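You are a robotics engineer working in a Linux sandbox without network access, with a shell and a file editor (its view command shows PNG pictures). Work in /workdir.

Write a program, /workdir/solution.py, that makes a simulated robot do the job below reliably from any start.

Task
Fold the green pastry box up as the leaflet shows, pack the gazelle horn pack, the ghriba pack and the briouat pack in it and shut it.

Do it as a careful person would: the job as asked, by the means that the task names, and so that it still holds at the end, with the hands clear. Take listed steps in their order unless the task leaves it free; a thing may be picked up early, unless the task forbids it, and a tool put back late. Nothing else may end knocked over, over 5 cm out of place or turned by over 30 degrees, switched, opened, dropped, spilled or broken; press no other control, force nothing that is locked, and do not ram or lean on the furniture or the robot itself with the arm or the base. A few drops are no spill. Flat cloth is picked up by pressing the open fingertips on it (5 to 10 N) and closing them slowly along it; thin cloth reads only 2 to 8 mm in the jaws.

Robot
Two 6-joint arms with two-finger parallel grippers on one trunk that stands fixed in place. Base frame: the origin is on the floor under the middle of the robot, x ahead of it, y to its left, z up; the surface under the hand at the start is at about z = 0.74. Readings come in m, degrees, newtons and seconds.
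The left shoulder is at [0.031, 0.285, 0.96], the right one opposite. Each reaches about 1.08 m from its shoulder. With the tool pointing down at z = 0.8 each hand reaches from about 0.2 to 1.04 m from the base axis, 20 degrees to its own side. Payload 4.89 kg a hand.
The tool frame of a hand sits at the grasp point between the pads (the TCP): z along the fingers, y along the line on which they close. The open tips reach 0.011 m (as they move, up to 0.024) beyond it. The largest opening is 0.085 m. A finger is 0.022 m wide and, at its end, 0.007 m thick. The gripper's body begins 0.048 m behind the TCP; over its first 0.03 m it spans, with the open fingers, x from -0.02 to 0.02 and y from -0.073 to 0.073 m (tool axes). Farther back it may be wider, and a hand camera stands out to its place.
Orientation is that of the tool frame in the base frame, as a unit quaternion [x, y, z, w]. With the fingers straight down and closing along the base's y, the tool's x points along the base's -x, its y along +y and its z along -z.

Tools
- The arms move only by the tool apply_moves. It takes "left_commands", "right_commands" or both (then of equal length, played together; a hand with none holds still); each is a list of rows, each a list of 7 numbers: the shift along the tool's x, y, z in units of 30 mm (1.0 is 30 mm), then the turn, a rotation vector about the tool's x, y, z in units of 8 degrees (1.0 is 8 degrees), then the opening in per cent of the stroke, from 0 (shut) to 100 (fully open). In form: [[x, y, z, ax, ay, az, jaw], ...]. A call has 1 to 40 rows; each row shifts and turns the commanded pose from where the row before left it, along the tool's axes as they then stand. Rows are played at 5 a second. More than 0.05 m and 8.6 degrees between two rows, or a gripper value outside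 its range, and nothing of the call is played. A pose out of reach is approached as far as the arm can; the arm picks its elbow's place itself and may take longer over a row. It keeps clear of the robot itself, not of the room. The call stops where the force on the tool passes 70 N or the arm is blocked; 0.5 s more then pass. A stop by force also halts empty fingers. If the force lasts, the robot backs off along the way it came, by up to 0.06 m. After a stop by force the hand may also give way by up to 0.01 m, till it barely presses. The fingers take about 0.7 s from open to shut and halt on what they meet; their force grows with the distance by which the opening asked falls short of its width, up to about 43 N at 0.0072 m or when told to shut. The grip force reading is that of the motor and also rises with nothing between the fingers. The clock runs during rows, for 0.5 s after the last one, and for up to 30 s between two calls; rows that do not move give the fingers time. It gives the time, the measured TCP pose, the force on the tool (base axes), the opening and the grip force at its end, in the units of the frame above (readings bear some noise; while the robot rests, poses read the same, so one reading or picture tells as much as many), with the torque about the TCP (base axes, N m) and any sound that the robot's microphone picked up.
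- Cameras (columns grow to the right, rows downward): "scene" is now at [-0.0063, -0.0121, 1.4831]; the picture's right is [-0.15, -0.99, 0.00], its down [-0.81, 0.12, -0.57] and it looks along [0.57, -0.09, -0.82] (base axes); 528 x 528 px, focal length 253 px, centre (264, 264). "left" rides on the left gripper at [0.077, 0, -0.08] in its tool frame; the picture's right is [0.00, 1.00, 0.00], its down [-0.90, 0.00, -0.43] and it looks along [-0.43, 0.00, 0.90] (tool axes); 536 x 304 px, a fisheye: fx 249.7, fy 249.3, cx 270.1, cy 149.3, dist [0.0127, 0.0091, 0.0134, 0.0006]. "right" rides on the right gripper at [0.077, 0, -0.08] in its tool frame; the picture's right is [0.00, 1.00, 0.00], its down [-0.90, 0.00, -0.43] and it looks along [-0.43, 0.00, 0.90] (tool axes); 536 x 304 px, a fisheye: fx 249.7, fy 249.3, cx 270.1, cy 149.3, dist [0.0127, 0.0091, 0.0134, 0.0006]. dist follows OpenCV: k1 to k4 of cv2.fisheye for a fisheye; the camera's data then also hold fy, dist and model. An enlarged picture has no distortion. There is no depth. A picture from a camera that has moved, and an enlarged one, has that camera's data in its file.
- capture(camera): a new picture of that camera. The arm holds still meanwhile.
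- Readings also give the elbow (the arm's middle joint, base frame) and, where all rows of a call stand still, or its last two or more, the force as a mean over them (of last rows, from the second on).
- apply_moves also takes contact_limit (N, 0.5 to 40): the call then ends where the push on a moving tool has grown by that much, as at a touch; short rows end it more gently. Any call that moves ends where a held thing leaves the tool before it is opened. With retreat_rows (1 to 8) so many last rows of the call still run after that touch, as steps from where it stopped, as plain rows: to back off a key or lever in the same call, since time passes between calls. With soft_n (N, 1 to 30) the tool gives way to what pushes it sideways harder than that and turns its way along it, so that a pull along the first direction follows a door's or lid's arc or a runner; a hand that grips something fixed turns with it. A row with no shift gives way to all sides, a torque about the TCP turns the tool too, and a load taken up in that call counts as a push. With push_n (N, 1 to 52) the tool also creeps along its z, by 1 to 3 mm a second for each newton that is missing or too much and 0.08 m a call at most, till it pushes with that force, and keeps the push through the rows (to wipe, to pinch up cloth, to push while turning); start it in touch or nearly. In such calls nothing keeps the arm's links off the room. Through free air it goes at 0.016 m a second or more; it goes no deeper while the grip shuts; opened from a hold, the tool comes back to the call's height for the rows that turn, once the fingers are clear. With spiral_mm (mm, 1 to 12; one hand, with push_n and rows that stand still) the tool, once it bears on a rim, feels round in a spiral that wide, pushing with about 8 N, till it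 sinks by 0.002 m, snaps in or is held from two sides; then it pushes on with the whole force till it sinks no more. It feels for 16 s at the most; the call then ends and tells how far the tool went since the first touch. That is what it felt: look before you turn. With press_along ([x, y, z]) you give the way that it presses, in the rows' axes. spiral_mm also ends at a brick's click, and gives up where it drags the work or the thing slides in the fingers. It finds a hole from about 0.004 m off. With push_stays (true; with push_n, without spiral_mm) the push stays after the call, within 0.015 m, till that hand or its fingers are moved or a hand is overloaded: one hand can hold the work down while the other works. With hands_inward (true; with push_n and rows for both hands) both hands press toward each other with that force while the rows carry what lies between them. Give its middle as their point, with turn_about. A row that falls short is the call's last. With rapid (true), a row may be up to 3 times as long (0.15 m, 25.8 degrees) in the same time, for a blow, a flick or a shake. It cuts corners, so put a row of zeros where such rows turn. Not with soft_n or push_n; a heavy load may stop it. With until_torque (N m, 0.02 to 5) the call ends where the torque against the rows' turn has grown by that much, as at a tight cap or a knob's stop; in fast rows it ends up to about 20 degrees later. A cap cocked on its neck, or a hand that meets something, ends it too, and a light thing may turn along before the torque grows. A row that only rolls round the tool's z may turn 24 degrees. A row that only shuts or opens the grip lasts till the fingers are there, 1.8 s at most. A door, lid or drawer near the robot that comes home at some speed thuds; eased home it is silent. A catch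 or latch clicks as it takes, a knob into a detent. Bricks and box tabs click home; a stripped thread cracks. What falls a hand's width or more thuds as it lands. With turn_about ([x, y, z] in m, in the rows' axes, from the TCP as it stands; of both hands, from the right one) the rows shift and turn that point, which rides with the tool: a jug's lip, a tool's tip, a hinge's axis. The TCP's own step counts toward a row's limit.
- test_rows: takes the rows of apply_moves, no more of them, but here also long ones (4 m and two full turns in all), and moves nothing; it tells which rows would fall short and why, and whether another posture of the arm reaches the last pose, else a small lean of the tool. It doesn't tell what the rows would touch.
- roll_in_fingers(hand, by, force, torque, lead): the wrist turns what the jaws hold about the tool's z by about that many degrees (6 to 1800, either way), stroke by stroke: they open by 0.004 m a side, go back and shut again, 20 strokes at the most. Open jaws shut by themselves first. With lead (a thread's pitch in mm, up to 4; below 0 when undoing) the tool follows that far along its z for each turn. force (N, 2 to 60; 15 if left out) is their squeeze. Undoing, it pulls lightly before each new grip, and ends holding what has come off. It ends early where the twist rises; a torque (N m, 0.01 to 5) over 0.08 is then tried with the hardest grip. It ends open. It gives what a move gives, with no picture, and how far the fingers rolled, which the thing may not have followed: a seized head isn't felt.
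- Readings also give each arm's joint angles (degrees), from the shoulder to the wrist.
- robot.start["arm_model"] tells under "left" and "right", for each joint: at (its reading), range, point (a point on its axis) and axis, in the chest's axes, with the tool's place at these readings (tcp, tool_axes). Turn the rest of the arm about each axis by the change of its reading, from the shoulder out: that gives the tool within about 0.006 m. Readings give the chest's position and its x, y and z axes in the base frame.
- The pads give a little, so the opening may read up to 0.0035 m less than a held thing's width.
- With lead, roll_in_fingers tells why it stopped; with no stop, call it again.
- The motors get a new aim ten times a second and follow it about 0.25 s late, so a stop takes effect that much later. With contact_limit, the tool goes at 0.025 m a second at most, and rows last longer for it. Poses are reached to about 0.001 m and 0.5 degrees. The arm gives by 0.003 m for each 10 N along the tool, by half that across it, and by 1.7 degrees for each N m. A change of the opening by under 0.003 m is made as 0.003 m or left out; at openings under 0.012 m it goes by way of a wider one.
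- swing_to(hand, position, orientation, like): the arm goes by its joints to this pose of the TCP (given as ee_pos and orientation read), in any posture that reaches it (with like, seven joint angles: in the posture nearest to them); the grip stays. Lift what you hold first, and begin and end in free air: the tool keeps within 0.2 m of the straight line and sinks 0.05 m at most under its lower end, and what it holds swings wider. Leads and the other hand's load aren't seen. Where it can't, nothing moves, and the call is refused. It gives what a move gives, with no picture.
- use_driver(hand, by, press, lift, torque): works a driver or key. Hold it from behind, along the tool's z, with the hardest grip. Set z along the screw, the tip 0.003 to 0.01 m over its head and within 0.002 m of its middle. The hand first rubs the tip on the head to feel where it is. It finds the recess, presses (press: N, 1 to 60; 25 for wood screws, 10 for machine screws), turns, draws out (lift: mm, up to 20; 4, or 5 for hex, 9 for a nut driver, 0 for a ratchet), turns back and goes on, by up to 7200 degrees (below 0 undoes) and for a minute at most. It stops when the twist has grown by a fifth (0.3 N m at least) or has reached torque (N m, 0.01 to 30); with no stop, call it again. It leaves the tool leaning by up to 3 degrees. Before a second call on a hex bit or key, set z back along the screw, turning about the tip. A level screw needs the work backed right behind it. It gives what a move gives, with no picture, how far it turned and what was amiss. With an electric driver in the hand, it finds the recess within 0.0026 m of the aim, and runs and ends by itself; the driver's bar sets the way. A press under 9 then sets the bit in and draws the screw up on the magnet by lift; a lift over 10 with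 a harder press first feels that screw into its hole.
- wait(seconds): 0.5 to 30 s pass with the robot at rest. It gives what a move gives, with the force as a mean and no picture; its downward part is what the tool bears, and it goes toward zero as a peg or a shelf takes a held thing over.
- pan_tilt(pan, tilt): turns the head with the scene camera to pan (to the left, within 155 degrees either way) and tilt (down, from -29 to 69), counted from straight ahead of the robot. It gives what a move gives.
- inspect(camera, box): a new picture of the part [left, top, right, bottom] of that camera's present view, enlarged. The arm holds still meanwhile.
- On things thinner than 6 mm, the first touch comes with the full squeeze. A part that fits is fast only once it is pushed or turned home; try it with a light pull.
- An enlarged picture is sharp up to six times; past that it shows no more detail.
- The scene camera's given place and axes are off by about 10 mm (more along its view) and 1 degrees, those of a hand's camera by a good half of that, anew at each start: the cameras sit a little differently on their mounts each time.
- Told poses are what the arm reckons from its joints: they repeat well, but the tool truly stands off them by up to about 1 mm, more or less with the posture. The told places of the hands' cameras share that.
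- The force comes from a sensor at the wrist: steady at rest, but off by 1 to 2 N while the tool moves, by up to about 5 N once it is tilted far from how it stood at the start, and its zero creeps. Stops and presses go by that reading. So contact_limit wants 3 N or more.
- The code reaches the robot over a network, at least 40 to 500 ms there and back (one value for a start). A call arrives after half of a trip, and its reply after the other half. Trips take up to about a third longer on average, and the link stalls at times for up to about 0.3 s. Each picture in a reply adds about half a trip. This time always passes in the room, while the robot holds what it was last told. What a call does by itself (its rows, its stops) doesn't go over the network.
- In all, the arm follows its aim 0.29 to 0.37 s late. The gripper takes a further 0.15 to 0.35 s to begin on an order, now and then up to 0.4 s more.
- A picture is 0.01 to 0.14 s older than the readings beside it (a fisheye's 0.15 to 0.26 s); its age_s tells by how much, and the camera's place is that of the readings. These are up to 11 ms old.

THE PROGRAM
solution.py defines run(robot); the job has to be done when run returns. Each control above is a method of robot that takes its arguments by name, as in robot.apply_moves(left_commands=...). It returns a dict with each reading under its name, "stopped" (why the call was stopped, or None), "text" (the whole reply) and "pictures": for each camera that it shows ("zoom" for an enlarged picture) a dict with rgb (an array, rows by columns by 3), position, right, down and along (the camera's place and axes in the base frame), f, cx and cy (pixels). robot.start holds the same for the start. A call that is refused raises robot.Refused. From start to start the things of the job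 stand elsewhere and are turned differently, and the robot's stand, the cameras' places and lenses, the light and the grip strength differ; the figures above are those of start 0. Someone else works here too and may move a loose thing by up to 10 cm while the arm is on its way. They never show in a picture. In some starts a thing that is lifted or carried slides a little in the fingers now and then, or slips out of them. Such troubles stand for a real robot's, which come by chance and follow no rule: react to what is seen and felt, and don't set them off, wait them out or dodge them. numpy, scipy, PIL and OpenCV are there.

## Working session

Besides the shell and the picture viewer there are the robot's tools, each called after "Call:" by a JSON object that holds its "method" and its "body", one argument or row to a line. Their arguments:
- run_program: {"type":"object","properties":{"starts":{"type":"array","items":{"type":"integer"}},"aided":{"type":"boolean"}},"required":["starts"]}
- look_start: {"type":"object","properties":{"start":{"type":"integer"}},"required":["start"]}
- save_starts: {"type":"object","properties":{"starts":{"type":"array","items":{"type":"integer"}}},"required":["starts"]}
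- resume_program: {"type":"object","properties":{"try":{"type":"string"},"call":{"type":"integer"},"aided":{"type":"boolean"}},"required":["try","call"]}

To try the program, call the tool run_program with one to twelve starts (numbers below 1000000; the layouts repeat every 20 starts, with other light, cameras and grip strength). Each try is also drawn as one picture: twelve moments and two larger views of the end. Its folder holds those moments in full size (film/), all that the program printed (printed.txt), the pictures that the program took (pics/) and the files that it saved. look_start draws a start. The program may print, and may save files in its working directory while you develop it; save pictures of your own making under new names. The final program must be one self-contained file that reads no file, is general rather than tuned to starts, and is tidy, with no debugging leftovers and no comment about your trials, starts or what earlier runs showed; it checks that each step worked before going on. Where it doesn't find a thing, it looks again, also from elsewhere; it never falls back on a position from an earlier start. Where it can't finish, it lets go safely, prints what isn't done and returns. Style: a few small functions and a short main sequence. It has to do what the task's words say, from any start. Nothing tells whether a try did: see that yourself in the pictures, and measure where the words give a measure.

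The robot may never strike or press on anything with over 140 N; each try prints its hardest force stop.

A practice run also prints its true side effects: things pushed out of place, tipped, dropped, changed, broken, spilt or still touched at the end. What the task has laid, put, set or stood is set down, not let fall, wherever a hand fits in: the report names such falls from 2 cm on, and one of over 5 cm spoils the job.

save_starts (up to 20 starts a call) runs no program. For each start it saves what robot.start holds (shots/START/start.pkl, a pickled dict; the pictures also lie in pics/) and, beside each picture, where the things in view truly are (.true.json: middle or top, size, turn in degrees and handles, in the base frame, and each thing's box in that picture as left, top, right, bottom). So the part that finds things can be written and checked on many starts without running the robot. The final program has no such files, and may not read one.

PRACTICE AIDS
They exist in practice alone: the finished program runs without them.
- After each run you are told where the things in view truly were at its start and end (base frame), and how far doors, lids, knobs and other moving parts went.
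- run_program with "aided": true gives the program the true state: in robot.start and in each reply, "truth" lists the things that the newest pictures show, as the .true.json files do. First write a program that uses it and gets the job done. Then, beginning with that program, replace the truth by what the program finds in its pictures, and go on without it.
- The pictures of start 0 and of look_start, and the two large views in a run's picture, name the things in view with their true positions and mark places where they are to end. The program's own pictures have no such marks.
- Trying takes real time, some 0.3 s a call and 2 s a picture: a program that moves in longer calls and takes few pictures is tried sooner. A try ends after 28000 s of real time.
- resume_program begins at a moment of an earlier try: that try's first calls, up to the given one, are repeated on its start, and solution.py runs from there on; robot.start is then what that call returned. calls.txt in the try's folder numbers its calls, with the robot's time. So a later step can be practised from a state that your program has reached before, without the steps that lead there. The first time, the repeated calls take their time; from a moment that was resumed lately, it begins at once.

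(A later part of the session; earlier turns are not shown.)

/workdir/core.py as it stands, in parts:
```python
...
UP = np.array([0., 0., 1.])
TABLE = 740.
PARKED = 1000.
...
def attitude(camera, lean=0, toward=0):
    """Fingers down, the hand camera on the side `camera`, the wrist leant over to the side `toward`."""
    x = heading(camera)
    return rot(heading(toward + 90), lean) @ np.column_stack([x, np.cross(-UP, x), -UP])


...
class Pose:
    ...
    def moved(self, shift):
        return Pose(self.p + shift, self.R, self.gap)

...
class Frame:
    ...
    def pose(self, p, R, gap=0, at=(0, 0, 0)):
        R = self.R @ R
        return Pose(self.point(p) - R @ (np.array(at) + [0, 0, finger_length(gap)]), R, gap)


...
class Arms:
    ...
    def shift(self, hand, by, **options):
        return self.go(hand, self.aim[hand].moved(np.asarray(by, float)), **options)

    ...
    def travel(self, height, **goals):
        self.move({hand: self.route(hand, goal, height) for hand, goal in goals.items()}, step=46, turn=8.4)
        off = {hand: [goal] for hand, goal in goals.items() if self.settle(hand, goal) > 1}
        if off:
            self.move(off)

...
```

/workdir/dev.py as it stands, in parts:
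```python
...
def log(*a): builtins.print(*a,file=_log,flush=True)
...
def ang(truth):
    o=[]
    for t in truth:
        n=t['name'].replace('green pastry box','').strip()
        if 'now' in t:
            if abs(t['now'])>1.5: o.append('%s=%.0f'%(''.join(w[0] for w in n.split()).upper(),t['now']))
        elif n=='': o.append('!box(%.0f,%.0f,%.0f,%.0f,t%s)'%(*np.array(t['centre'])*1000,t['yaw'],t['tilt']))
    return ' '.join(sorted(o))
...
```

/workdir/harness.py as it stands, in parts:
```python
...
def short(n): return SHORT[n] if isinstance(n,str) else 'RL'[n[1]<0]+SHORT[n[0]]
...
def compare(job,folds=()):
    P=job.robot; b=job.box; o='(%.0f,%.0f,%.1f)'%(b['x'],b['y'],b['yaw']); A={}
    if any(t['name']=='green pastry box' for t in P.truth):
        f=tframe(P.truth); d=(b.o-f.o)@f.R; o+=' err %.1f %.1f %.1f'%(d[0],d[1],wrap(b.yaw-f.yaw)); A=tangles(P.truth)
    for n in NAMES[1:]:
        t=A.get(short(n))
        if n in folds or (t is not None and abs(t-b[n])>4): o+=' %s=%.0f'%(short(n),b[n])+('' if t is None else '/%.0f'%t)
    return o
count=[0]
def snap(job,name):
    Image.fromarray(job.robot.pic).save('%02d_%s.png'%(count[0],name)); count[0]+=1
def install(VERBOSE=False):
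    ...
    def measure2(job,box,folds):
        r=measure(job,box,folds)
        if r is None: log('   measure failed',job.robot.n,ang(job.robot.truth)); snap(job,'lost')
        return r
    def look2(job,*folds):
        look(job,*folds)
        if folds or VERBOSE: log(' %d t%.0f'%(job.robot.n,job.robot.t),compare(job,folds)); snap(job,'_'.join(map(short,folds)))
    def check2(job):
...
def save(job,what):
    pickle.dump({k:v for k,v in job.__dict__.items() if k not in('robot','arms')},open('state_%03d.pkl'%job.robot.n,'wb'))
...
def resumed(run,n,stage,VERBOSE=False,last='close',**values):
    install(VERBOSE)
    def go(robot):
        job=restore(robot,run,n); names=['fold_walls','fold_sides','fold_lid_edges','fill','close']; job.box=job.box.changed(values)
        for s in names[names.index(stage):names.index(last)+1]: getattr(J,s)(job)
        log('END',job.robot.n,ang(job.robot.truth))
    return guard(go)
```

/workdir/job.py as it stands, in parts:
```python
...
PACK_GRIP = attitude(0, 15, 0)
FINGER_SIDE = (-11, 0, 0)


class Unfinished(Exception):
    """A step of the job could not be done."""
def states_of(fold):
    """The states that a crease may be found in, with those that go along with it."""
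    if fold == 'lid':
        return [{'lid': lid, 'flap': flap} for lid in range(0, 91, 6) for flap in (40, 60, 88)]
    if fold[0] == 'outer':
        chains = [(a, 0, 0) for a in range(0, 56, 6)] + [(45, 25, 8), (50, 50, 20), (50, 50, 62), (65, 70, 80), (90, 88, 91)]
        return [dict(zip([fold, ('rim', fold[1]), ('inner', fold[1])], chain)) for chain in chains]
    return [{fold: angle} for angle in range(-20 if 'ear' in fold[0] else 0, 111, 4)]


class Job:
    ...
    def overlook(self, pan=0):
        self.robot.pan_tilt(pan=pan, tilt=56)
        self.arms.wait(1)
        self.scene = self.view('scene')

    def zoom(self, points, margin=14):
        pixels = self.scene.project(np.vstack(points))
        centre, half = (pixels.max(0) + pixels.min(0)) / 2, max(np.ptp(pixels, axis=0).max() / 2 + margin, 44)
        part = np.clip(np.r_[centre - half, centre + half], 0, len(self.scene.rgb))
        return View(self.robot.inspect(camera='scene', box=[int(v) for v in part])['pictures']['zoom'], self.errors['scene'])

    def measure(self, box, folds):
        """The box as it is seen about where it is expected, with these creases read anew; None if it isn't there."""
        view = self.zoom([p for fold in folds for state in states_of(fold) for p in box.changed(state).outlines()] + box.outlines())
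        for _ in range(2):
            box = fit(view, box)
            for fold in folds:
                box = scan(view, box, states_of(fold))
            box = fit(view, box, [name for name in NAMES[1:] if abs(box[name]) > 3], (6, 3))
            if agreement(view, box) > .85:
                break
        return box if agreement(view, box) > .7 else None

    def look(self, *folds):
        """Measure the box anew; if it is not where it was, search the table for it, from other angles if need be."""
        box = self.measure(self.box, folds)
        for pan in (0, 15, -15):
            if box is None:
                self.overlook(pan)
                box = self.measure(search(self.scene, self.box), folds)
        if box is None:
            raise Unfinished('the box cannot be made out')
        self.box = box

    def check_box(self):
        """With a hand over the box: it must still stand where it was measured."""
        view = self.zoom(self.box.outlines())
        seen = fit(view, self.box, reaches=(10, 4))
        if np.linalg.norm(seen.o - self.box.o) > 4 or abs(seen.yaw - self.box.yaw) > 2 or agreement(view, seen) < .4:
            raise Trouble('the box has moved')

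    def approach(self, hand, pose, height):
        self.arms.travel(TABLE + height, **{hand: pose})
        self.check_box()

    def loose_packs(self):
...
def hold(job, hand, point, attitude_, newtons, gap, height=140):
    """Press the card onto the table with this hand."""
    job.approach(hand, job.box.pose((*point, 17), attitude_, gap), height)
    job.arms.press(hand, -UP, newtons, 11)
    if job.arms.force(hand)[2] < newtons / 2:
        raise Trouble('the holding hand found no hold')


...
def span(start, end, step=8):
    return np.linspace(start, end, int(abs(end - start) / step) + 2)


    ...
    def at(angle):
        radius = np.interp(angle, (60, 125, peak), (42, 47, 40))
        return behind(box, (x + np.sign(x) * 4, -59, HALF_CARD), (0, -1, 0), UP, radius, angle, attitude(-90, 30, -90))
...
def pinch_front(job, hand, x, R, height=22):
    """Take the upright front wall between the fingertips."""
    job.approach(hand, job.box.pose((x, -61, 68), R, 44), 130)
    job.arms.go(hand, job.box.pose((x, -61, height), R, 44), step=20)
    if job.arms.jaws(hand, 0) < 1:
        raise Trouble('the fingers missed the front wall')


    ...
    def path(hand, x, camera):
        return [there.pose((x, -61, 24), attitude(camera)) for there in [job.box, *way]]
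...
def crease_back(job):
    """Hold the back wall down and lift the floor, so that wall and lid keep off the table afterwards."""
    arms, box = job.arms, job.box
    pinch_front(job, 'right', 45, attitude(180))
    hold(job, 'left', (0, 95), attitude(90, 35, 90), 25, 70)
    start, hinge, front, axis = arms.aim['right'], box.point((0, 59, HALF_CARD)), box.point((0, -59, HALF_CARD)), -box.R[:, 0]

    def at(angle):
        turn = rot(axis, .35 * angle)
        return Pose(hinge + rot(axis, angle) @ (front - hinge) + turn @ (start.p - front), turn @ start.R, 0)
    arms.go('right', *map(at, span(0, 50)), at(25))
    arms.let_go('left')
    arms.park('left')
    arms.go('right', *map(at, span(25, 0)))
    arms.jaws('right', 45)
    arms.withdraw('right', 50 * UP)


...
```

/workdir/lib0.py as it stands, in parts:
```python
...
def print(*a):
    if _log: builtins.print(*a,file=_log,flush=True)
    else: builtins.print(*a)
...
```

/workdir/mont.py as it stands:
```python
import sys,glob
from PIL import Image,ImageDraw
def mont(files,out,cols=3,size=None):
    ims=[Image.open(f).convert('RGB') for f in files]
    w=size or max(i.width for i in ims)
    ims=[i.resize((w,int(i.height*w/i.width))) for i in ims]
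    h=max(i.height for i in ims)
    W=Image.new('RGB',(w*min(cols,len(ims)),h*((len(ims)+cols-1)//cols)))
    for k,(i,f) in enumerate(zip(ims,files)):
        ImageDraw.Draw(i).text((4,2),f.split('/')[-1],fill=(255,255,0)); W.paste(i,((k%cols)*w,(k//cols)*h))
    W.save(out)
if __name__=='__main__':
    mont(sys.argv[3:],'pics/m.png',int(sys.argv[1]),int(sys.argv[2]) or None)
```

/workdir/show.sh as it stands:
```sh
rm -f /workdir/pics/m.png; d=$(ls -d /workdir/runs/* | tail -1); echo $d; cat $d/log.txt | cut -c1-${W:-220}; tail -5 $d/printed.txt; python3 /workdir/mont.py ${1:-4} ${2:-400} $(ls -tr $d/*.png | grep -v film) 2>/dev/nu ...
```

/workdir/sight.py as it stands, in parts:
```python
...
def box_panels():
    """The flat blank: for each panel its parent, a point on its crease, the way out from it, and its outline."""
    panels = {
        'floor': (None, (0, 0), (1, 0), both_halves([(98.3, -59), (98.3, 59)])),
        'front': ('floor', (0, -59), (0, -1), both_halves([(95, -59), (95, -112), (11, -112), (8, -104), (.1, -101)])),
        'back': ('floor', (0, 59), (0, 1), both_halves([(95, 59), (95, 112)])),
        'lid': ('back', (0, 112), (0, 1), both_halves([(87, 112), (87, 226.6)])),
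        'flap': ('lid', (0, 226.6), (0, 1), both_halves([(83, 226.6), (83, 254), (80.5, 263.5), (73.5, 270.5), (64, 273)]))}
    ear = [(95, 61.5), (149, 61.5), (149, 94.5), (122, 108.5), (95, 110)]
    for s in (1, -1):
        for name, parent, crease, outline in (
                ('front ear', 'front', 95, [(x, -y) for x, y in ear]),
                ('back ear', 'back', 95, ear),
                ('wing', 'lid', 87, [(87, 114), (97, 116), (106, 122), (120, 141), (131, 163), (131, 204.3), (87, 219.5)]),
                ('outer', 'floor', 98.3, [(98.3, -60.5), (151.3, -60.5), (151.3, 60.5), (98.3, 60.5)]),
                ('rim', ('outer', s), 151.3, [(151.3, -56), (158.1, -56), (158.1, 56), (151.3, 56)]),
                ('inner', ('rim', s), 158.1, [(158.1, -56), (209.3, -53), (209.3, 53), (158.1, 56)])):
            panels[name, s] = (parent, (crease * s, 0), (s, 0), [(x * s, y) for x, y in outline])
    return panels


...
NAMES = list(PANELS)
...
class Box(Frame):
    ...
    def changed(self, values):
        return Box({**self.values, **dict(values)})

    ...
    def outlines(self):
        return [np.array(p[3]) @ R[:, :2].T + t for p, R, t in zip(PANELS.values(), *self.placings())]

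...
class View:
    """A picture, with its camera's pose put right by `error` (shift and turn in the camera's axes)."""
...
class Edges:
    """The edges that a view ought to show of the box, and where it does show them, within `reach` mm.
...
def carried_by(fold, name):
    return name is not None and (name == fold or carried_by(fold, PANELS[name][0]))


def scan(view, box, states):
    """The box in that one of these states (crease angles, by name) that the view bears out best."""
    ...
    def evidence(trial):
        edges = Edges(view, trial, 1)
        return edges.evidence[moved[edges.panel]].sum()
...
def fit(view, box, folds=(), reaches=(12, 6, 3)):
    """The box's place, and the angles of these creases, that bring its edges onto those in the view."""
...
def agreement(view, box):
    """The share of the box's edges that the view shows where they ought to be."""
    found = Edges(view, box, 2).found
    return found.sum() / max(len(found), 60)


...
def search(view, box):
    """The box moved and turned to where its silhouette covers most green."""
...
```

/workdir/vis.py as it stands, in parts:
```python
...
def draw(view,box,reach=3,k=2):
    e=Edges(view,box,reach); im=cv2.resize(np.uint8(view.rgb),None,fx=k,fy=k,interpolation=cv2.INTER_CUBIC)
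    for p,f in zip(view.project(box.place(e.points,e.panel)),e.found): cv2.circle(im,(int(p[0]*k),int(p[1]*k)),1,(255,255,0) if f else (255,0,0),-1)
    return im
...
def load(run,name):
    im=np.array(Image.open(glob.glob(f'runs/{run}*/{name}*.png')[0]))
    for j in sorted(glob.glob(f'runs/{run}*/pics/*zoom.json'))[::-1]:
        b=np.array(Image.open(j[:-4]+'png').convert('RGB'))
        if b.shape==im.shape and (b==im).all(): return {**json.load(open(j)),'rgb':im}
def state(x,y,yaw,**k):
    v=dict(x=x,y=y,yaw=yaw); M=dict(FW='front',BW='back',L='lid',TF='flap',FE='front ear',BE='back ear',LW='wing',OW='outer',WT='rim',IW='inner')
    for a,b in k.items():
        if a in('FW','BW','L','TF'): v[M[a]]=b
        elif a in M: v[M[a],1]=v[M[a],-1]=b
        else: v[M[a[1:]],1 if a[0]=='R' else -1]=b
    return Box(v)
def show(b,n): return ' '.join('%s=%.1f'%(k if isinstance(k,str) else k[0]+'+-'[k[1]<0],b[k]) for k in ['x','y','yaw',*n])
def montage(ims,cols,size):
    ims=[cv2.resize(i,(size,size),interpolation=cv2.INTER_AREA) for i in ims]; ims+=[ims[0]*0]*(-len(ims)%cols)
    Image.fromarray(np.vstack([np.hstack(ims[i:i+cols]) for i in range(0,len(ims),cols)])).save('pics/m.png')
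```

View /workdir/pics/m.png

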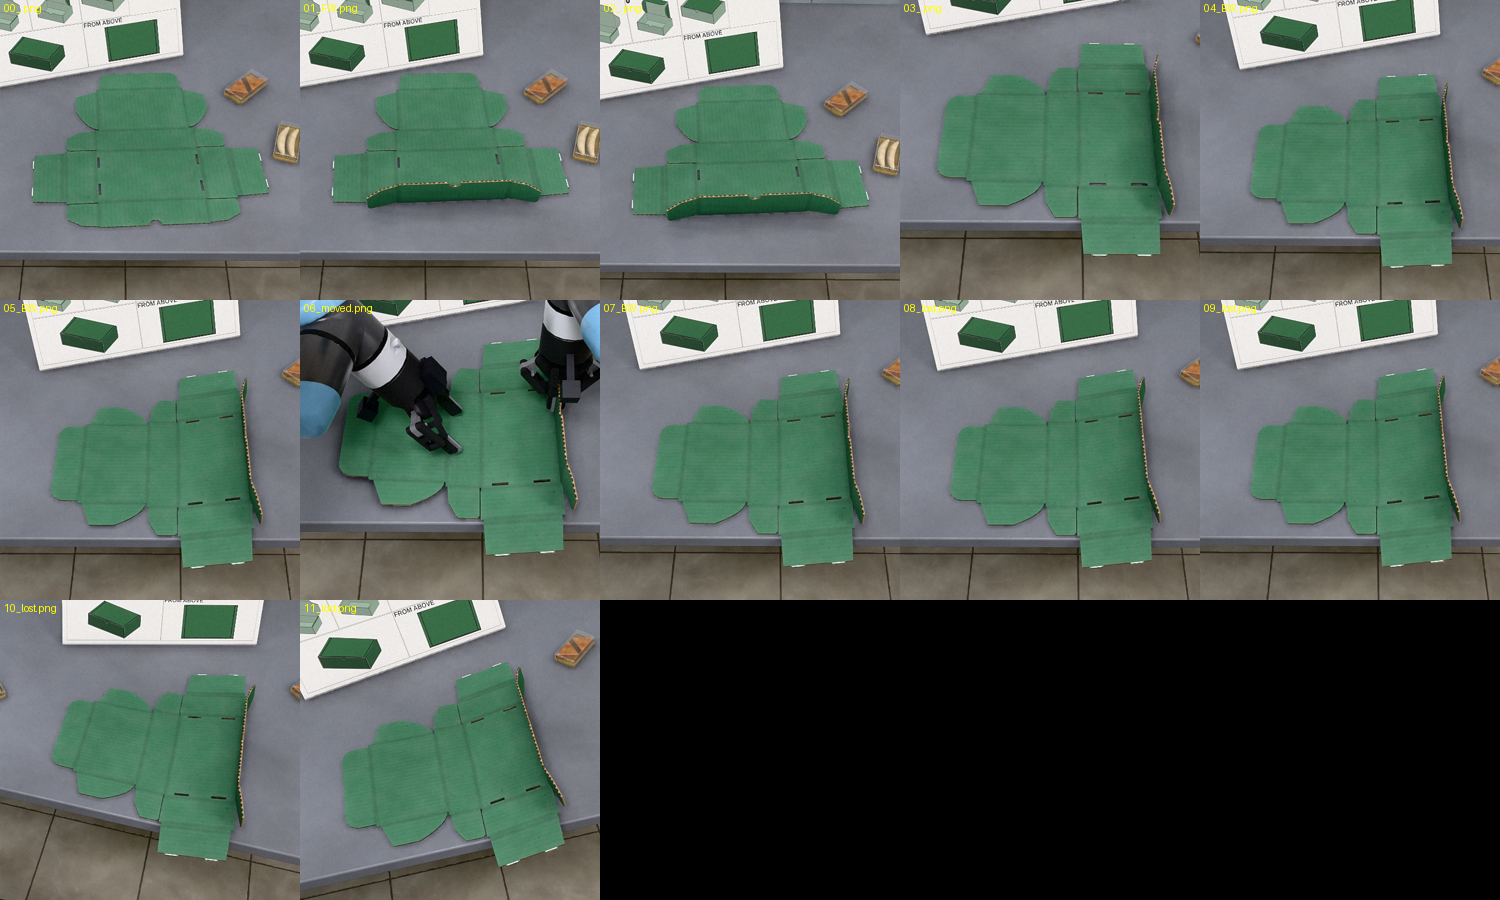

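```bash
cd /workdir; python3 - <<'E'
s=open('sight.py').read()
s=s.replace("'floor': (None, (0, 0), (1, 0),","'floor': (None, (0, 59), (0, -1),")
open('sight.py','w').write(s)
j=open('job.py').read()
j=j.replace("""    if fold == 'lid':
""","""    if fold in ('front', 'back'):
        walls = [{fold: a, (fold + ' ear', 1): -12 * (a > 60), (fold + ' ear', -1): -12 * (a > 60), 'floor': 0} for a in range(0, 111, 4)]
        return walls + [{**wall, 'floor': wall[fold]} for wall in walls[1:14] if fold == 'back']
    if fold == 'lid':
""")
a=j.index("    def measure(self"); b=j.index("    def check_box")
j=j[:a]+'''    def measure(self, box, folds):
        """The box as it is seen about where it is expected, with these creases read anew, and how well it fits."""
        view = self.zoom([p for fold in folds for state in states_of(fold) for p in box.changed(state).outlines()] + box.outlines())
        for _ in range(2):
            box = fit(view, box)
            for fold in folds:
                box = scan(view, box, states_of(fold))
            box = fit(view, box, [name for name in NAMES if abs(box[name]) > 3], (6, 3))
            if agreement(view, box) > .85:
                break
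        return agreement(view, box), box

    def look(self, *folds):
        """Measure the box anew; if it is not as expected, search for it and read all its creases, from other angles too."""
        sure, box = self.measure(self.box, folds)
        for pan, creases in ((0, folds), (0, CREASES + folds), (15, CREASES + folds), (-15, CREASES + folds)):
            if sure < .8:
                self.overlook(pan)
                sure, box = max((sure, box), self.measure(search(self.scene, box), creases), key=lambda seen: seen[0])
        if sure < .5:
            raise Unfinished('the box cannot be made out')
        self.box = box

'''+j[b:]
j=j.replace("FINGER_SIDE = (-11, 0, 0)\n","FINGER_SIDE = (-11, 0, 0)\nCREASES = ('front', 'back', *[(name, s) for name in ('back ear', 'front ear', 'outer', 'wing') for s in (1, -1)], 'flap')\n")
j=j.replace("""        self.arms.travel(TABLE + height, **{hand: pose})
        self.check_box()
""","""        first = all(aim.p[2] > PARKED - 10 for aim in self.arms.aim.values())
        self.arms.travel(TABLE + height, **{hand: pose})
        if first:
            self.check_box()
""")
j=j.replace("""    job.approach(hand, job.box.pose((*point, 17), attitude_, gap), height)
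""","""    job.approach(hand, job.box.pose((*point, 45), attitude_, gap), height)
    job.arms.shift(hand, -28 * UP, step=15)
""")
j=j.replace("pinch_front(job, 'right', 45, attitude(180))","pinch_front(job, 'right', 45, attitude(180), 17)").replace("*map(at, span(0, 50)), at(25))","*map(at, span(0, 47)), *map(at, span(47, 25)))")
open('job.py','w').write(j)
h=open('harness.py').read()
h=h.replace("SHORT={","SHORT={'floor':'F',").replace("if r is None: log('   measure failed',job.robot.n,ang(job.robot.truth)); snap(job,'lost')","job.sure=r[0]\n        if r[0]<.8: log('   measure %.2f'%r[0],job.robot.n,ang(job.robot.truth)); snap(job,'lost')")
h=h.replace("log(' %d t%.0f'%(job.robot.n,job.robot.t),compare","log(' %d t%.0f r%.0f a%.2f'%(job.robot.n,job.robot.t,time.time()-T0,job.sure),compare").replace("count=[0]","count=[0]; T0=time.time()")
h=h.replace("    for n in NAMES[1:]:\n        t=A.get(short(n))\n        if n in folds or","    for n in NAMES:\n        t=A.get(short(n))\n        if n in folds or n=='floor' and b[n] or")
open('harness.py','w').write(h)
E
cat > solution.py <<'E'
import sys; sys.path.insert(0,'/workdir')
import harness
run=harness.resumed('051',90,'fold_walls',True)
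E
```

```text
(no output)
```

Call:
{"method": "resume_program", "body": {
  "try": "051_start18",
  "call": 90,
  "aided": true
}}

```text
start 18: the program ran to its end; ended at 1287 s after 452 calls; force stops 0; side effects: none; picture: runs/052_start18/film.png
truly, at the start (base frame, m): green pastry box middle [0.596, -0.073, 0.741], turned -87.0 degrees; gazelle horn pack middle [0.672, -0.34, 0.749], turned -107.0 degrees; green pastry box inside top [0.599, -0.073, 0.743], turned -87.0 degrees; ghriba pack middle [0.608, 0.231, 0.749], turned -75.0 degrees; briouat pack middle [0.824, -0.28, 0.749], turned 44.0 degrees; green pastry box left inner wall middle [0.585, 0.111, 0.741], turned to 0.0 degrees (shut 90.0, open 0.0); green pastry box left wall top middle [0.587, 0.081, 0.741], turned to 0.0 degrees (shut 90.0, open 0.0); green pastry box left outer wall middle [0.588, 0.052, 0.741], turned to -0.0 degrees (shut 90.0, open 0.0); green pastry box left front ear middle [0.505, 0.043, 0.741], turned to -0.0 degrees (shut 90.0, open 0.0); green pastry box left back ear middle [0.673, 0.052, 0.741], turned to 0.0 degrees (shut 90.0, open 0.0); green pastry box right inner wall middle [0.606, -0.257, 0.741], turned to 0.0 degrees (shut 90.0, open 0.0); green pastry box right wall top middle [0.604, -0.228, 0.741], turned to 0.0 degrees (shut 90.0, open 0.0); green pastry box right back ear middle [0.686, -0.189, 0.741], turned to 0.0 degrees (shut 90.0, open 0.0); green pastry box right outer wall middle [0.603, -0.198, 0.741], turned to -0.0 degrees (shut 90.0, open 0.0); green pastry box right lid wing middle [0.772, -0.17, 0.741], turned to 0.0 degrees (shut 90.0, open 0.0); green pastry box left lid wing middle [0.76, 0.043, 0.741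], turned to 0.0 degrees (shut 90.0, open 0.0)
truly, at the end (base frame, m): green pastry box middle [0.575, 0.001, 0.742], turned -91.0 degrees; gazelle horn pack middle [0.576, -0.059, 0.752], turned -91.0 degrees; green pastry box inside top [0.579, 0.001, 0.743], turned -91.0 degrees; ghriba pack middle [0.576, 0.06, 0.753], turned -91.0 degrees; briouat pack middle [0.579, 0.001, 0.753], turned 90.0 degrees; green pastry box left lid wing middle [0.588, 0.107, 0.831], turned to -12.0 degrees (shut 90.0, open 0.0)
truly, parts that move: green pastry box left inner wall turns from 90 (shut) to 0 (open) degrees: 0 at the start, -5.6 to 107.6 on the way, 84.2 at the end; green pastry box left wall top turns from 90 (shut) to 0 (open) degrees: 0 at the start, -27.4 to 98.9 on the way, 95 at the end; green pastry box left outer wall turns from 90 (shut) to 0 (open) degrees: -0 at the start, -8.8 to 90.4 on the way, 89.5 at the end; green pastry box left front ear turns from 90 (shut) to 0 (open) degrees: -0 at the start, -27.9 to 141.9 on the way, 89.5 at the end; green pastry box left back ear turns from 90 (shut) to 0 (open) degrees: 0 at the start, -27.2 to 150.6 on the way, 89.5 at the end; green pastry box right inner wall turns from 90 (shut) to 0 (open) degrees: 0 at the start, 0 to 109.7 on the way, 86.5 at the end; green pastry box right wall top turns from 90 (shut) to 0 (open) degrees: 0 at the start, -0.5 to 97.6 on the way, 92.7 at the end; green pastry box right back ear turns from 90 (shut) to 0 (open) degrees: 0 at the start, -27.2 to 149 on the way, 89.5 at the end
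```

```bash
cd /workdir; ./show.sh 6 260
```

```text
/workdir/runs/052_start18
   packs ghr(661,358) gaz(673,-339) bri(824,-279)
 98 t174 r100 a0.89 (597,-72,-87.1) err -0.5 0.9 -0.0 RFE=0/-13
raising the front wall @ 98
raising the back wall @ 98
   packs ghr(661,358) gaz(673,-339) bri(824,-279)
 105 t179 r107 a0.89 (597,-72,-87.1) err -0.5 0.9 -0.0 RFE=0/-13
 117 t203 r136 a0.87 (589,-81,-0.0) err 2.8 1.7 -0.0 LFE=0/-13
 136 t241 r197 a0.92 (589,-81,-0.0) err 3.4 0.6 -0.0 F=11 BW=11 LFE=0/-13
   measure 0.31 154 !box(584,-85,742,-1,t0) FW=88 LFE=-13
   measure 0.30 158 !box(584,-85,742,-1,t0) FW=88 LFE=-13
   measure 0.48 162 !box(584,-85,742,-1,t0) FW=88 LFE=-13
   measure 0.75 166 !box(584,-85,742,-1,t0) FW=88 LFE=-13
   measure 0.22 170 !box(584,-85,742,-1,t0) FW=88 LFE=-13
 170 t344 r358 a0.22 (580,-82,-0.6) err -4.4 3.0 0.4 BW=88
folding in the right ears @ 170
   packs ghr(661,358) gaz(673,-339) bri(824,-279)
   measure 0.76 177 !box(584,-85,742,-1,t0) FW=88 LFE=-13
   measure 0.79 181 !box(584,-85,742,-1,t0) FW=88 LFE=-13
 185 t364 r385 a0.84 (581,-84,-0.8) err -3.3 1.2 0.2
 197 t392 r421 a0.89 (561,-2,-90.4) err -1.0 3.3 -0.4 LLW=114/1 LWT=0/-9
 216 t465 r513 a0.90 (561,-2,-90.4) err -0.9 3.4 -0.6 RFE=87 RBE=90 LLW=114/1 LWT=0/-8
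folding in the left ears @ 216
 236 t539 r602 a0.88 (562,-2,-90.8) err -0.7 3.3 -0.8 LFE=86 LBE=91 LLW=114/1 LWT=0/-9
rolling the right wall over @ 236
 247 t562 r636 a0.89 (564,-4,-91.4) err -0.4 3.1 -0.9 ROW=24/23 LWT=0/-10
 271 t634 r750 a0.86 (565,-5,-91.0) err -0.5 3.1 -0.3 ROW=89 RWT=86/93 LLW=113/0 LWT=0/-9
rolling the left wall over @ 271
 282 t656 r781 a0.86 (566,-5,-91.7) err -0.1 2.3 -0.1 RWT=86/93 LLW=113/0 LOW=19 LWT=0/-8
 306 t727 r865 a0.83 (566,-2,-91.5) err -1.8 1.2 -0.3 RWT=86/93 LLW=113/0 LOW=90
folding the right wing @ 306
   measure 0.72 321 !box(572,-4,741,-91,t0) RLW=91
 325 t777 r934 a0.82 (572,-2,-91.7) err -1.8 0.3 -0.7 RLW=91/91 LLW=113/0
folding the left wing @ 325
folding the flap @ 325
   measure 0.78 342 !box(572,-4,741,-91,t0) RLW=91
   measure 0.73 346 !box(572,-4,741,-91,t0) RLW=91
 350 t835 r1011 a0.83 (573,-2,-91.3) err -2.1 1.3 -0.3 TF=68
packing the gazelle horn pack @ 350
   count 0.00
   packs ghr(661,358) gaz(673,-339) bri(824,-279)
   measure 0.74 376 !box(572,-6,741,-91,t0) RLW=91
   measure 0.65 380 !box(572,-6,741,-91,t0) RLW=91
 384 t886 r1064 a0.85 (573,-5,-91.0) err -1.1 0.8 -0.0
   count 0.98 gaz[40.  1. 12.] y-1 t0
packing the ghriba pack @ 385
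   count 0.98 gaz[40.  1. 12.] y-1 t0
   packs ghr(661,358) bri(824,-279)
 411 t927 r1100 a0.88 (573,-2,-90.8) err -1.0 0.8 0.2 LLW=7/0
   count 1.96 gaz[40.  1. 12.] y-0 t0 ghr[-40.   1.  12.] y-0 t0
packing the briouat pack @ 412
   count 1.96 gaz[40.  1. 12.] y-0 t0 ghr[-40.   1.  12.] y-0 t0
   packs bri(824,-279)
 448 t987 r1144 a0.87 (573,-2,-90.8) err -0.9 0.8 0.2 LLW=7/0
   count 2.98 gaz[58.  0. 12.] y-0 t0 ghr[-57.  -1.  12.] y1 t0 bri[-0.  2. 12.] y-0 t0
shutting the lid @ 449
 468 t1050 r1217 a0.89 (575,-2,-91.0) err 0.5 0.5 0.0 L=53 LLW=-23/-12
 487 t1110 r1294 a0.93 (575,-2,-91.2) err 0.6 0.7 -0.2 L=52
 505 t1168 r1377 a0.93 (575,-1,-91.4) err -0.4 1.0 -0.4 L=52
 523 t1227 r1463 a0.92 (575,-0,-91.6) err 0.2 0.6 -0.6 L=52
 542 t1287 r1548 a0.93 (576,1,-91.4) err -0.0 1.1 -0.4 L=52
File "/workdir/harness.py", line 74, in go
File "/workdir/job.py", line 627, in close
File "/workdir/job.py", line 130, in fold
File "/workdir/harness.py", line 50, in step2
File "/workdir/job.py", line 127, in step
job.Unfinished: shutting the lid
```

View /workdir/pics/m.png

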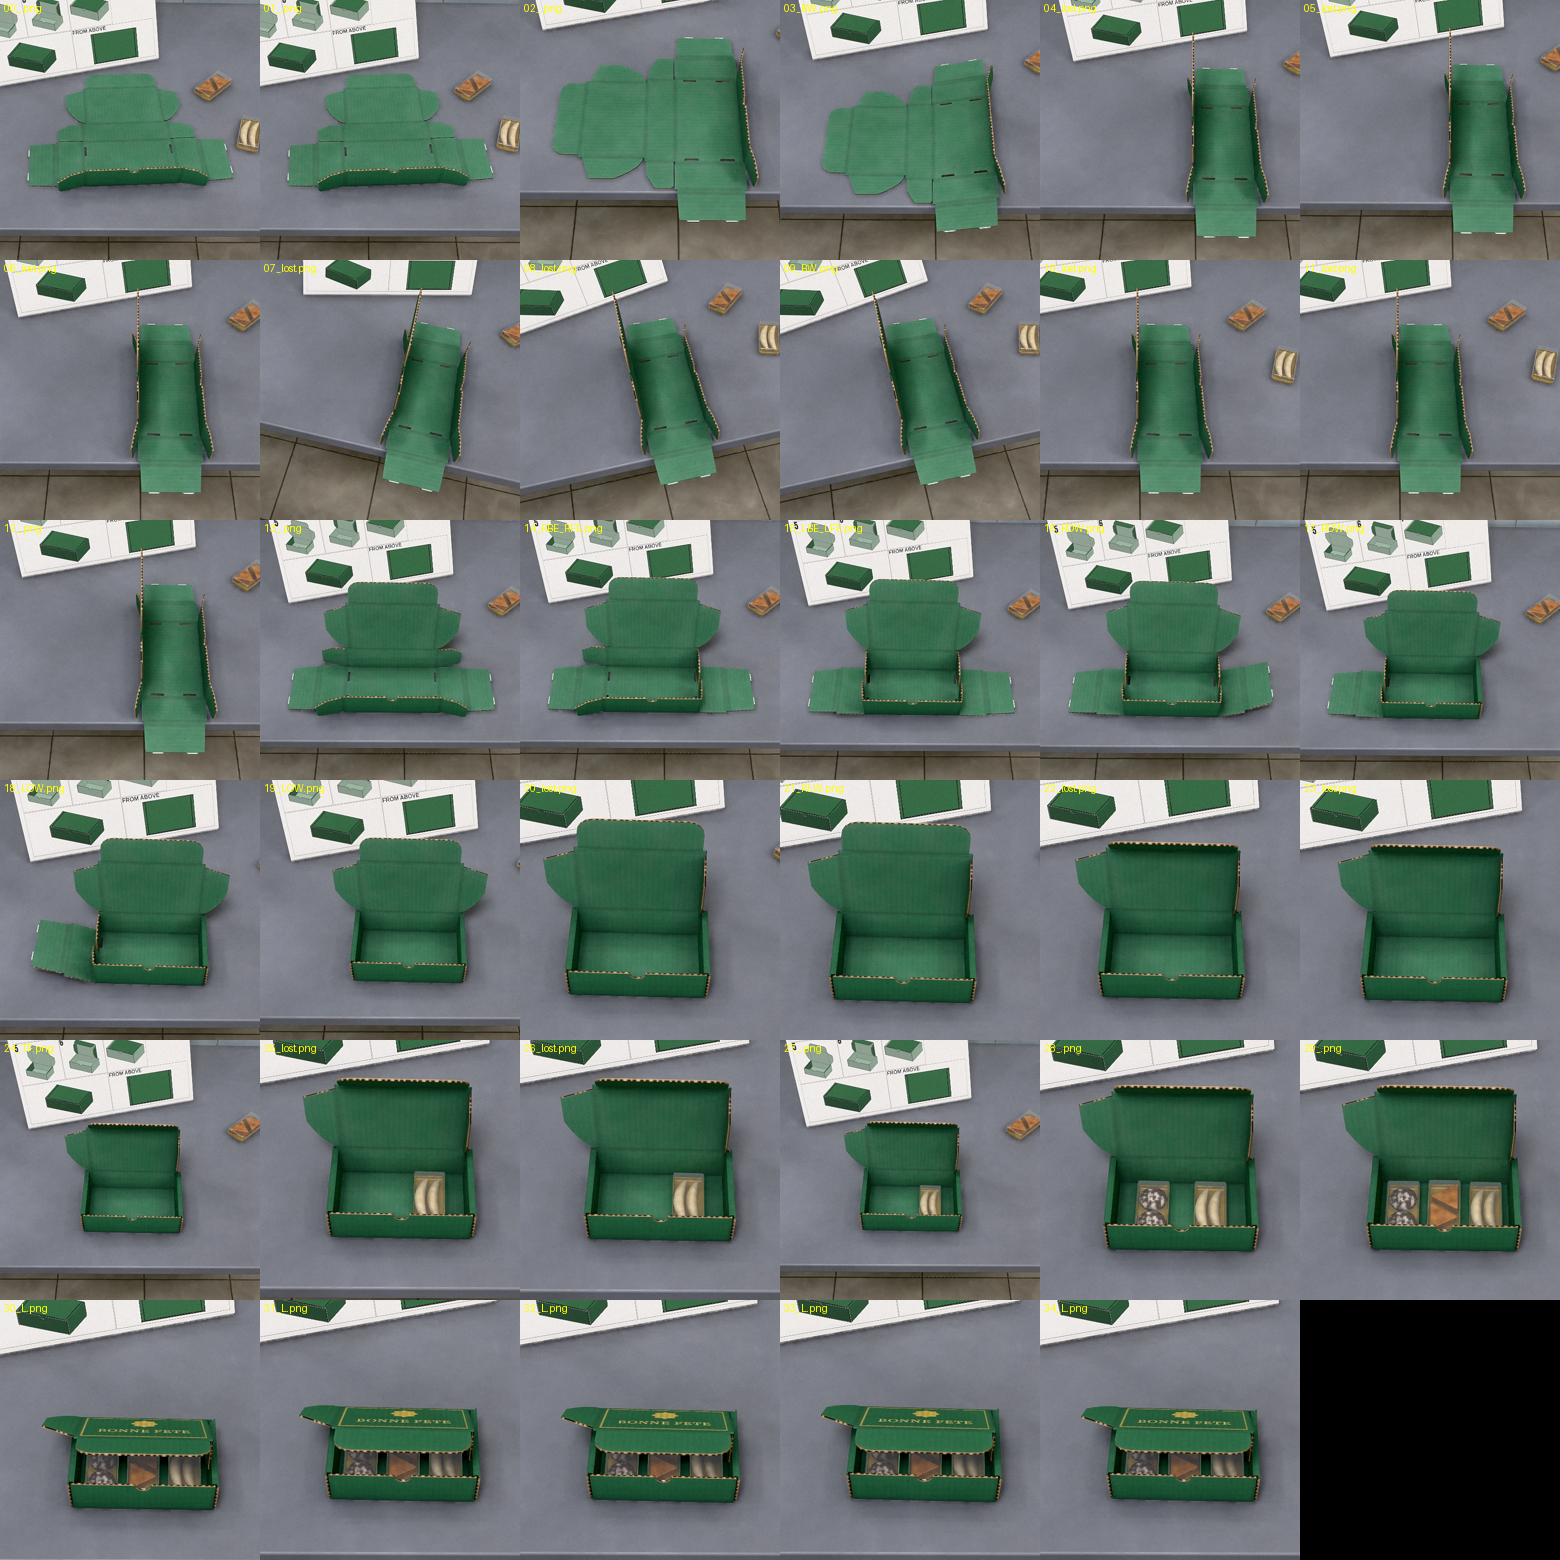

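```bash
cd /workdir; ls runs/052*/pics | head -8; ls runs/052*/*.pkl | xargs -n1 basename | tr '\n' ' '; cat > t_fit.py <<'E'
from vis import *
from job import *
st=lambda n: pickle.load(open(f'runs/052_start18/state_{n:03d}.pkl','rb'))
err=st(98)['errors']['scene']; print(err)
C=[('02_',state(586.2,-82.7,0,FW=88,FE=-13)),('04_',state(584,-85,-1,FW=88,FE=-13,BW=86,BE=-14)),('13_',state(557.7,-3,-90,FW=88,FE=-13,BW=86,BE=-14,LWT=-9)),
('15_',st(236)['box'].changed({('wing',-1):0})),('19_',st(306)['box'].changed({('wing',-1):0})),('29_',st(449)['box'])]
ims=[]
for n,b in C:
    v=View(load('052',n),err); F=[k for k in NAMES if abs(b[k])>3]; t=time.time(); c=fit(v,b,F,(6,3)); print(n,'%.2f %.2f'%(agreement(v,b),agreement(v,c)),show(c,F),round(time.time()-t,1),v.rgb.shape); ims.append(draw(v,c,2))
montage(ims,3,560)
E
python3 t_fit.py
```

```text
115_zoom.json
115_zoom.png
119_scene.json
119_scene.png
120_zoom.json
120_zoom.png
121_zoom.json
121_zoom.png
state_098.pkl state_170.pkl state_216.pkl state_236.pkl state_271.pkl state_306.pkl state_325.pkl state_350.pkl state_385.pkl state_412.pkl state_449.pkl [-0.28  3.39  1.95 -0.84  1.59 -0.09]
02_ 0.78 0.99 x=588.1 y=-81.5 yaw=-0.5 front=88.2 front ear+=-14.7 front ear-=-13.8 0.1 (528, 528, 3)
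04_ 0.65 0.90 x=587.0 y=-84.3 yaw=-0.8 front=88.6 back=88.3 front ear+=-15.3 back ear+=-13.3 front ear-=-13.8 back ear-=-13.3 0.1 (528, 528, 3)
13_ 0.56 0.99 x=561.5 y=-1.9 yaw=-90.5 front=86.8 back=86.2 front ear+=-12.1 back ear+=-13.5 front ear-=-12.8 back ear-=-13.0 rim-=-1.6 0.1 (528, 528, 3)
15_ 0.98 0.98 x=562.4 y=-2.4 yaw=-90.9 front=84.0 back=81.7 front ear+=86.9 back ear+=89.9 front ear-=86.2 back ear-=90.8 0.1 (528, 528, 3)
19_ 0.96 0.92 x=568.3 y=-2.7 yaw=-91.6 front=89.5 back=88.7 front ear+=99.3 back ear+=99.5 outer+=88.6 rim+=85.8 inner+=89.4 front ear-=99.1 back ear-=58.5 outer-=89.0 rim-=94.4 inner-=95.5 0.1 (528, 528, 3)
29_ 0.87 0.82 x=572.8 y=-2.1 yaw=-90.8 front=91.8 back=87.4 flap=65.8 front ear+=77.1 back ear+=96.7 wing+=91.5 outer+=88.8 rim+=89.5 inner+=92.8 front ear-=91.5 back ear-=72.5 wing-=7.1 outer-=88.7 rim-=90.0 inner-=92.6 0.1 (528, 528, 3)
```

View /workdir/pics/m.png

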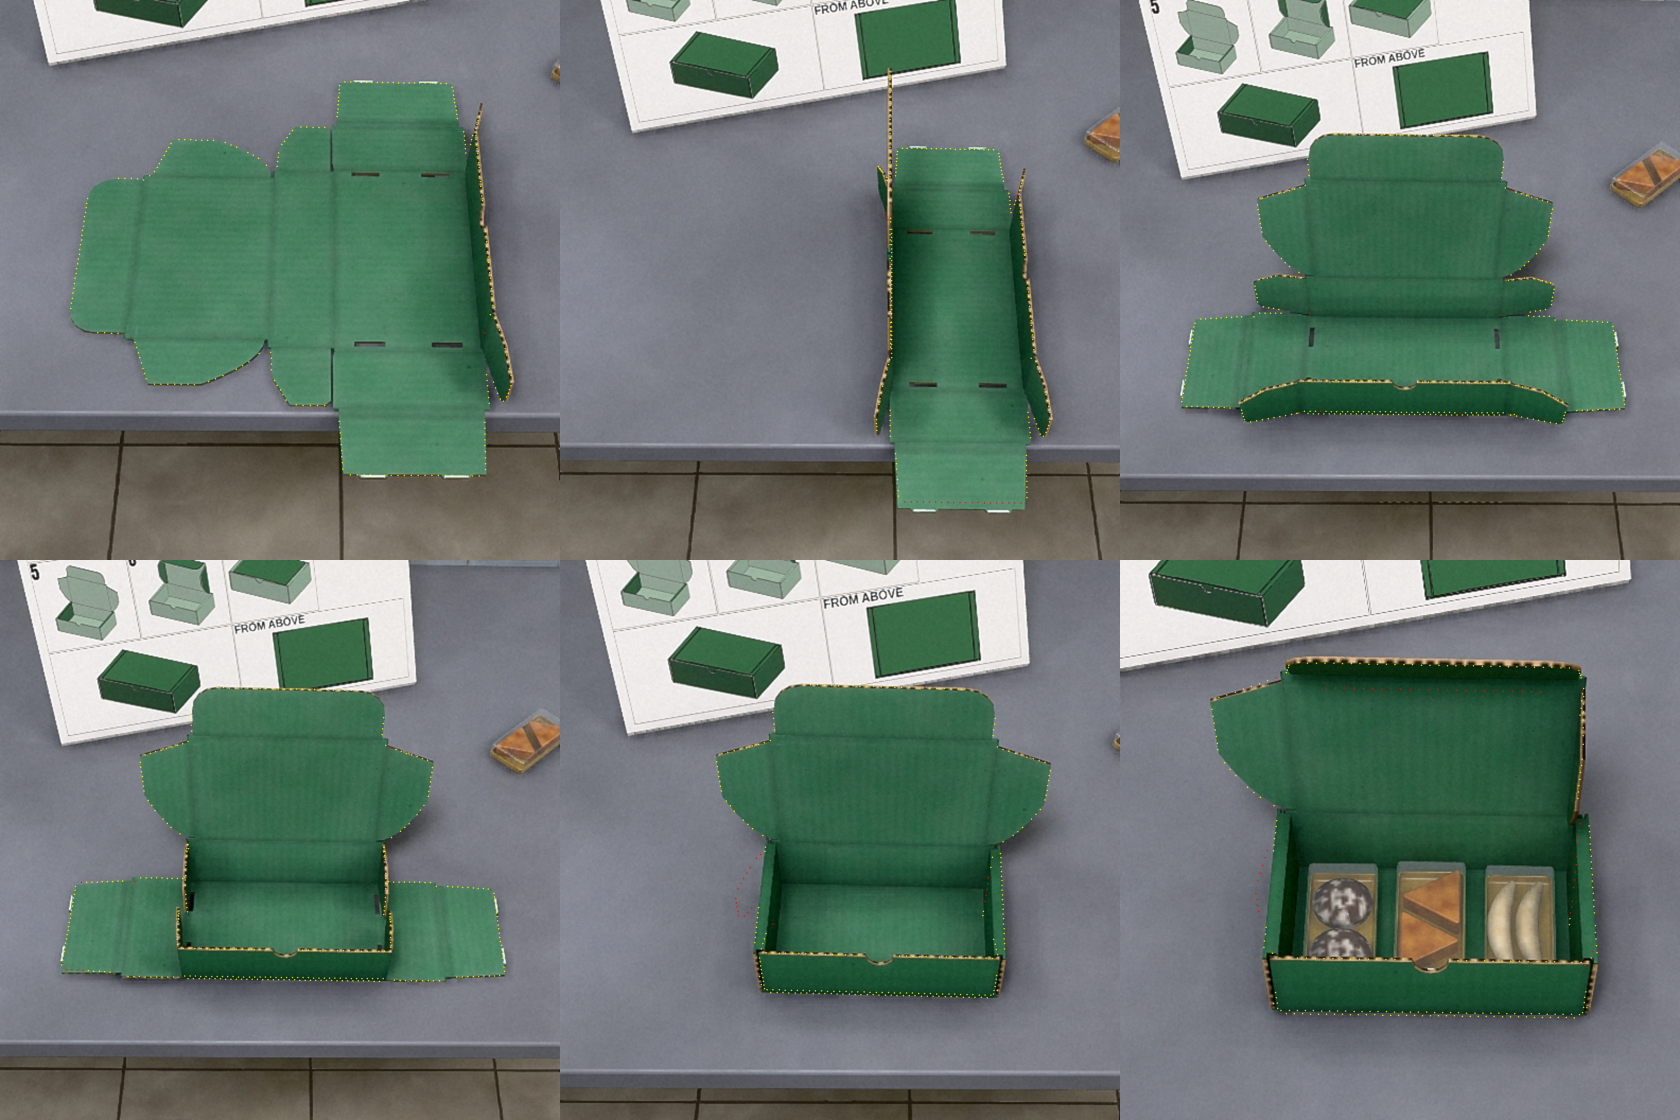

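```bash
cd /workdir; cat > t_fit.py <<'E'
from vis import *
from job import *
st=lambda n: pickle.load(open(f'runs/052_start18/state_{n:03d}.pkl','rb'))
err=st(98)['errors']['scene']
ims=[]
for n in ('22_','29_'):
    v=View(load('052',n),err); b=state(572.5,-3,-91,FW=90,FE=90,BW=90,BE=90,OW=90,WT=90,IW=90,RLW=91,TF=40)
    b=fit(v,b,['back']); moved=np.array([carried_by('flap',k) for k in NAMES])
    for a in range(20,90,4):
        e=Edges(v,b.changed({'flap':a}),1); print('%d:%.0f/%d'%(a,e.evidence[moved[e.panel]].sum(),moved[e.panel].sum()),end=' ')
    c=fit(v,b,['back','flap',('wing',1),'front'],(6,3)); print('\n',agreement(v,c),show(c,['back','flap',('wing',1),'front'])); ims.append(draw(v,c,2)[100:700,200:1000])
Image.fromarray(np.hstack(ims)).save('pics/m.png')
E
python3 t_fit.py; grep -n "click" runs/052*/trace.txt | cut -c1-200; python3 -c "
import pickle,job
s=pickle.load(open('runs/052_start18/state_098.pkl','rb')); print(s['table'].edge,s['table'].foot)"
```

```text
20:-5/32 24:-5/32 28:-5/32 32:-4/32 36:-3/32 40:17/24 44:-7/24 48:-5/24 52:-7/24 56:-6/24 60:-10/64 64:-10/64 68:-11/64 72:-11/63 76:-11/63 80:-11/62 84:-12/62 88:-12/62 
 0.9754098360655737 x=573.2 y=-2.1 yaw=-91.3 back=89.2 flap=41.8 wing+=91.4 front=91.6
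20:-6/32 24:-5/32 28:-5/32 32:-4/32 36:-3/32 40:17/24 44:-7/24 48:6/24 52:-7/24 56:-6/24 60:-10/64 64:-9/64 68:-9/64 72:-10/63 76:-10/63 80:-10/62 84:-10/62 88:-10/62 
 0.9673469387755103 x=572.8 y=-2.1 yaw=-90.8 back=89.1 flap=42.4 wing+=92.2 front=91.8
132:265 apply t616 l [560.6  27.  769.2] F[-2.9  0.4 23. ] g16.1 r [562.1 -95.9 818.8] F[-3.5  0.7 18.4] g0.0  heard: click, click
159:296 apply t702 l [569.8  91.8 774.5] F[-0.3 -0.4  0.2] g20.3 r [560.8 -35.2 768.6] F[-2.1  1.8 22.7] g16.4  heard: click, click
440 820
```

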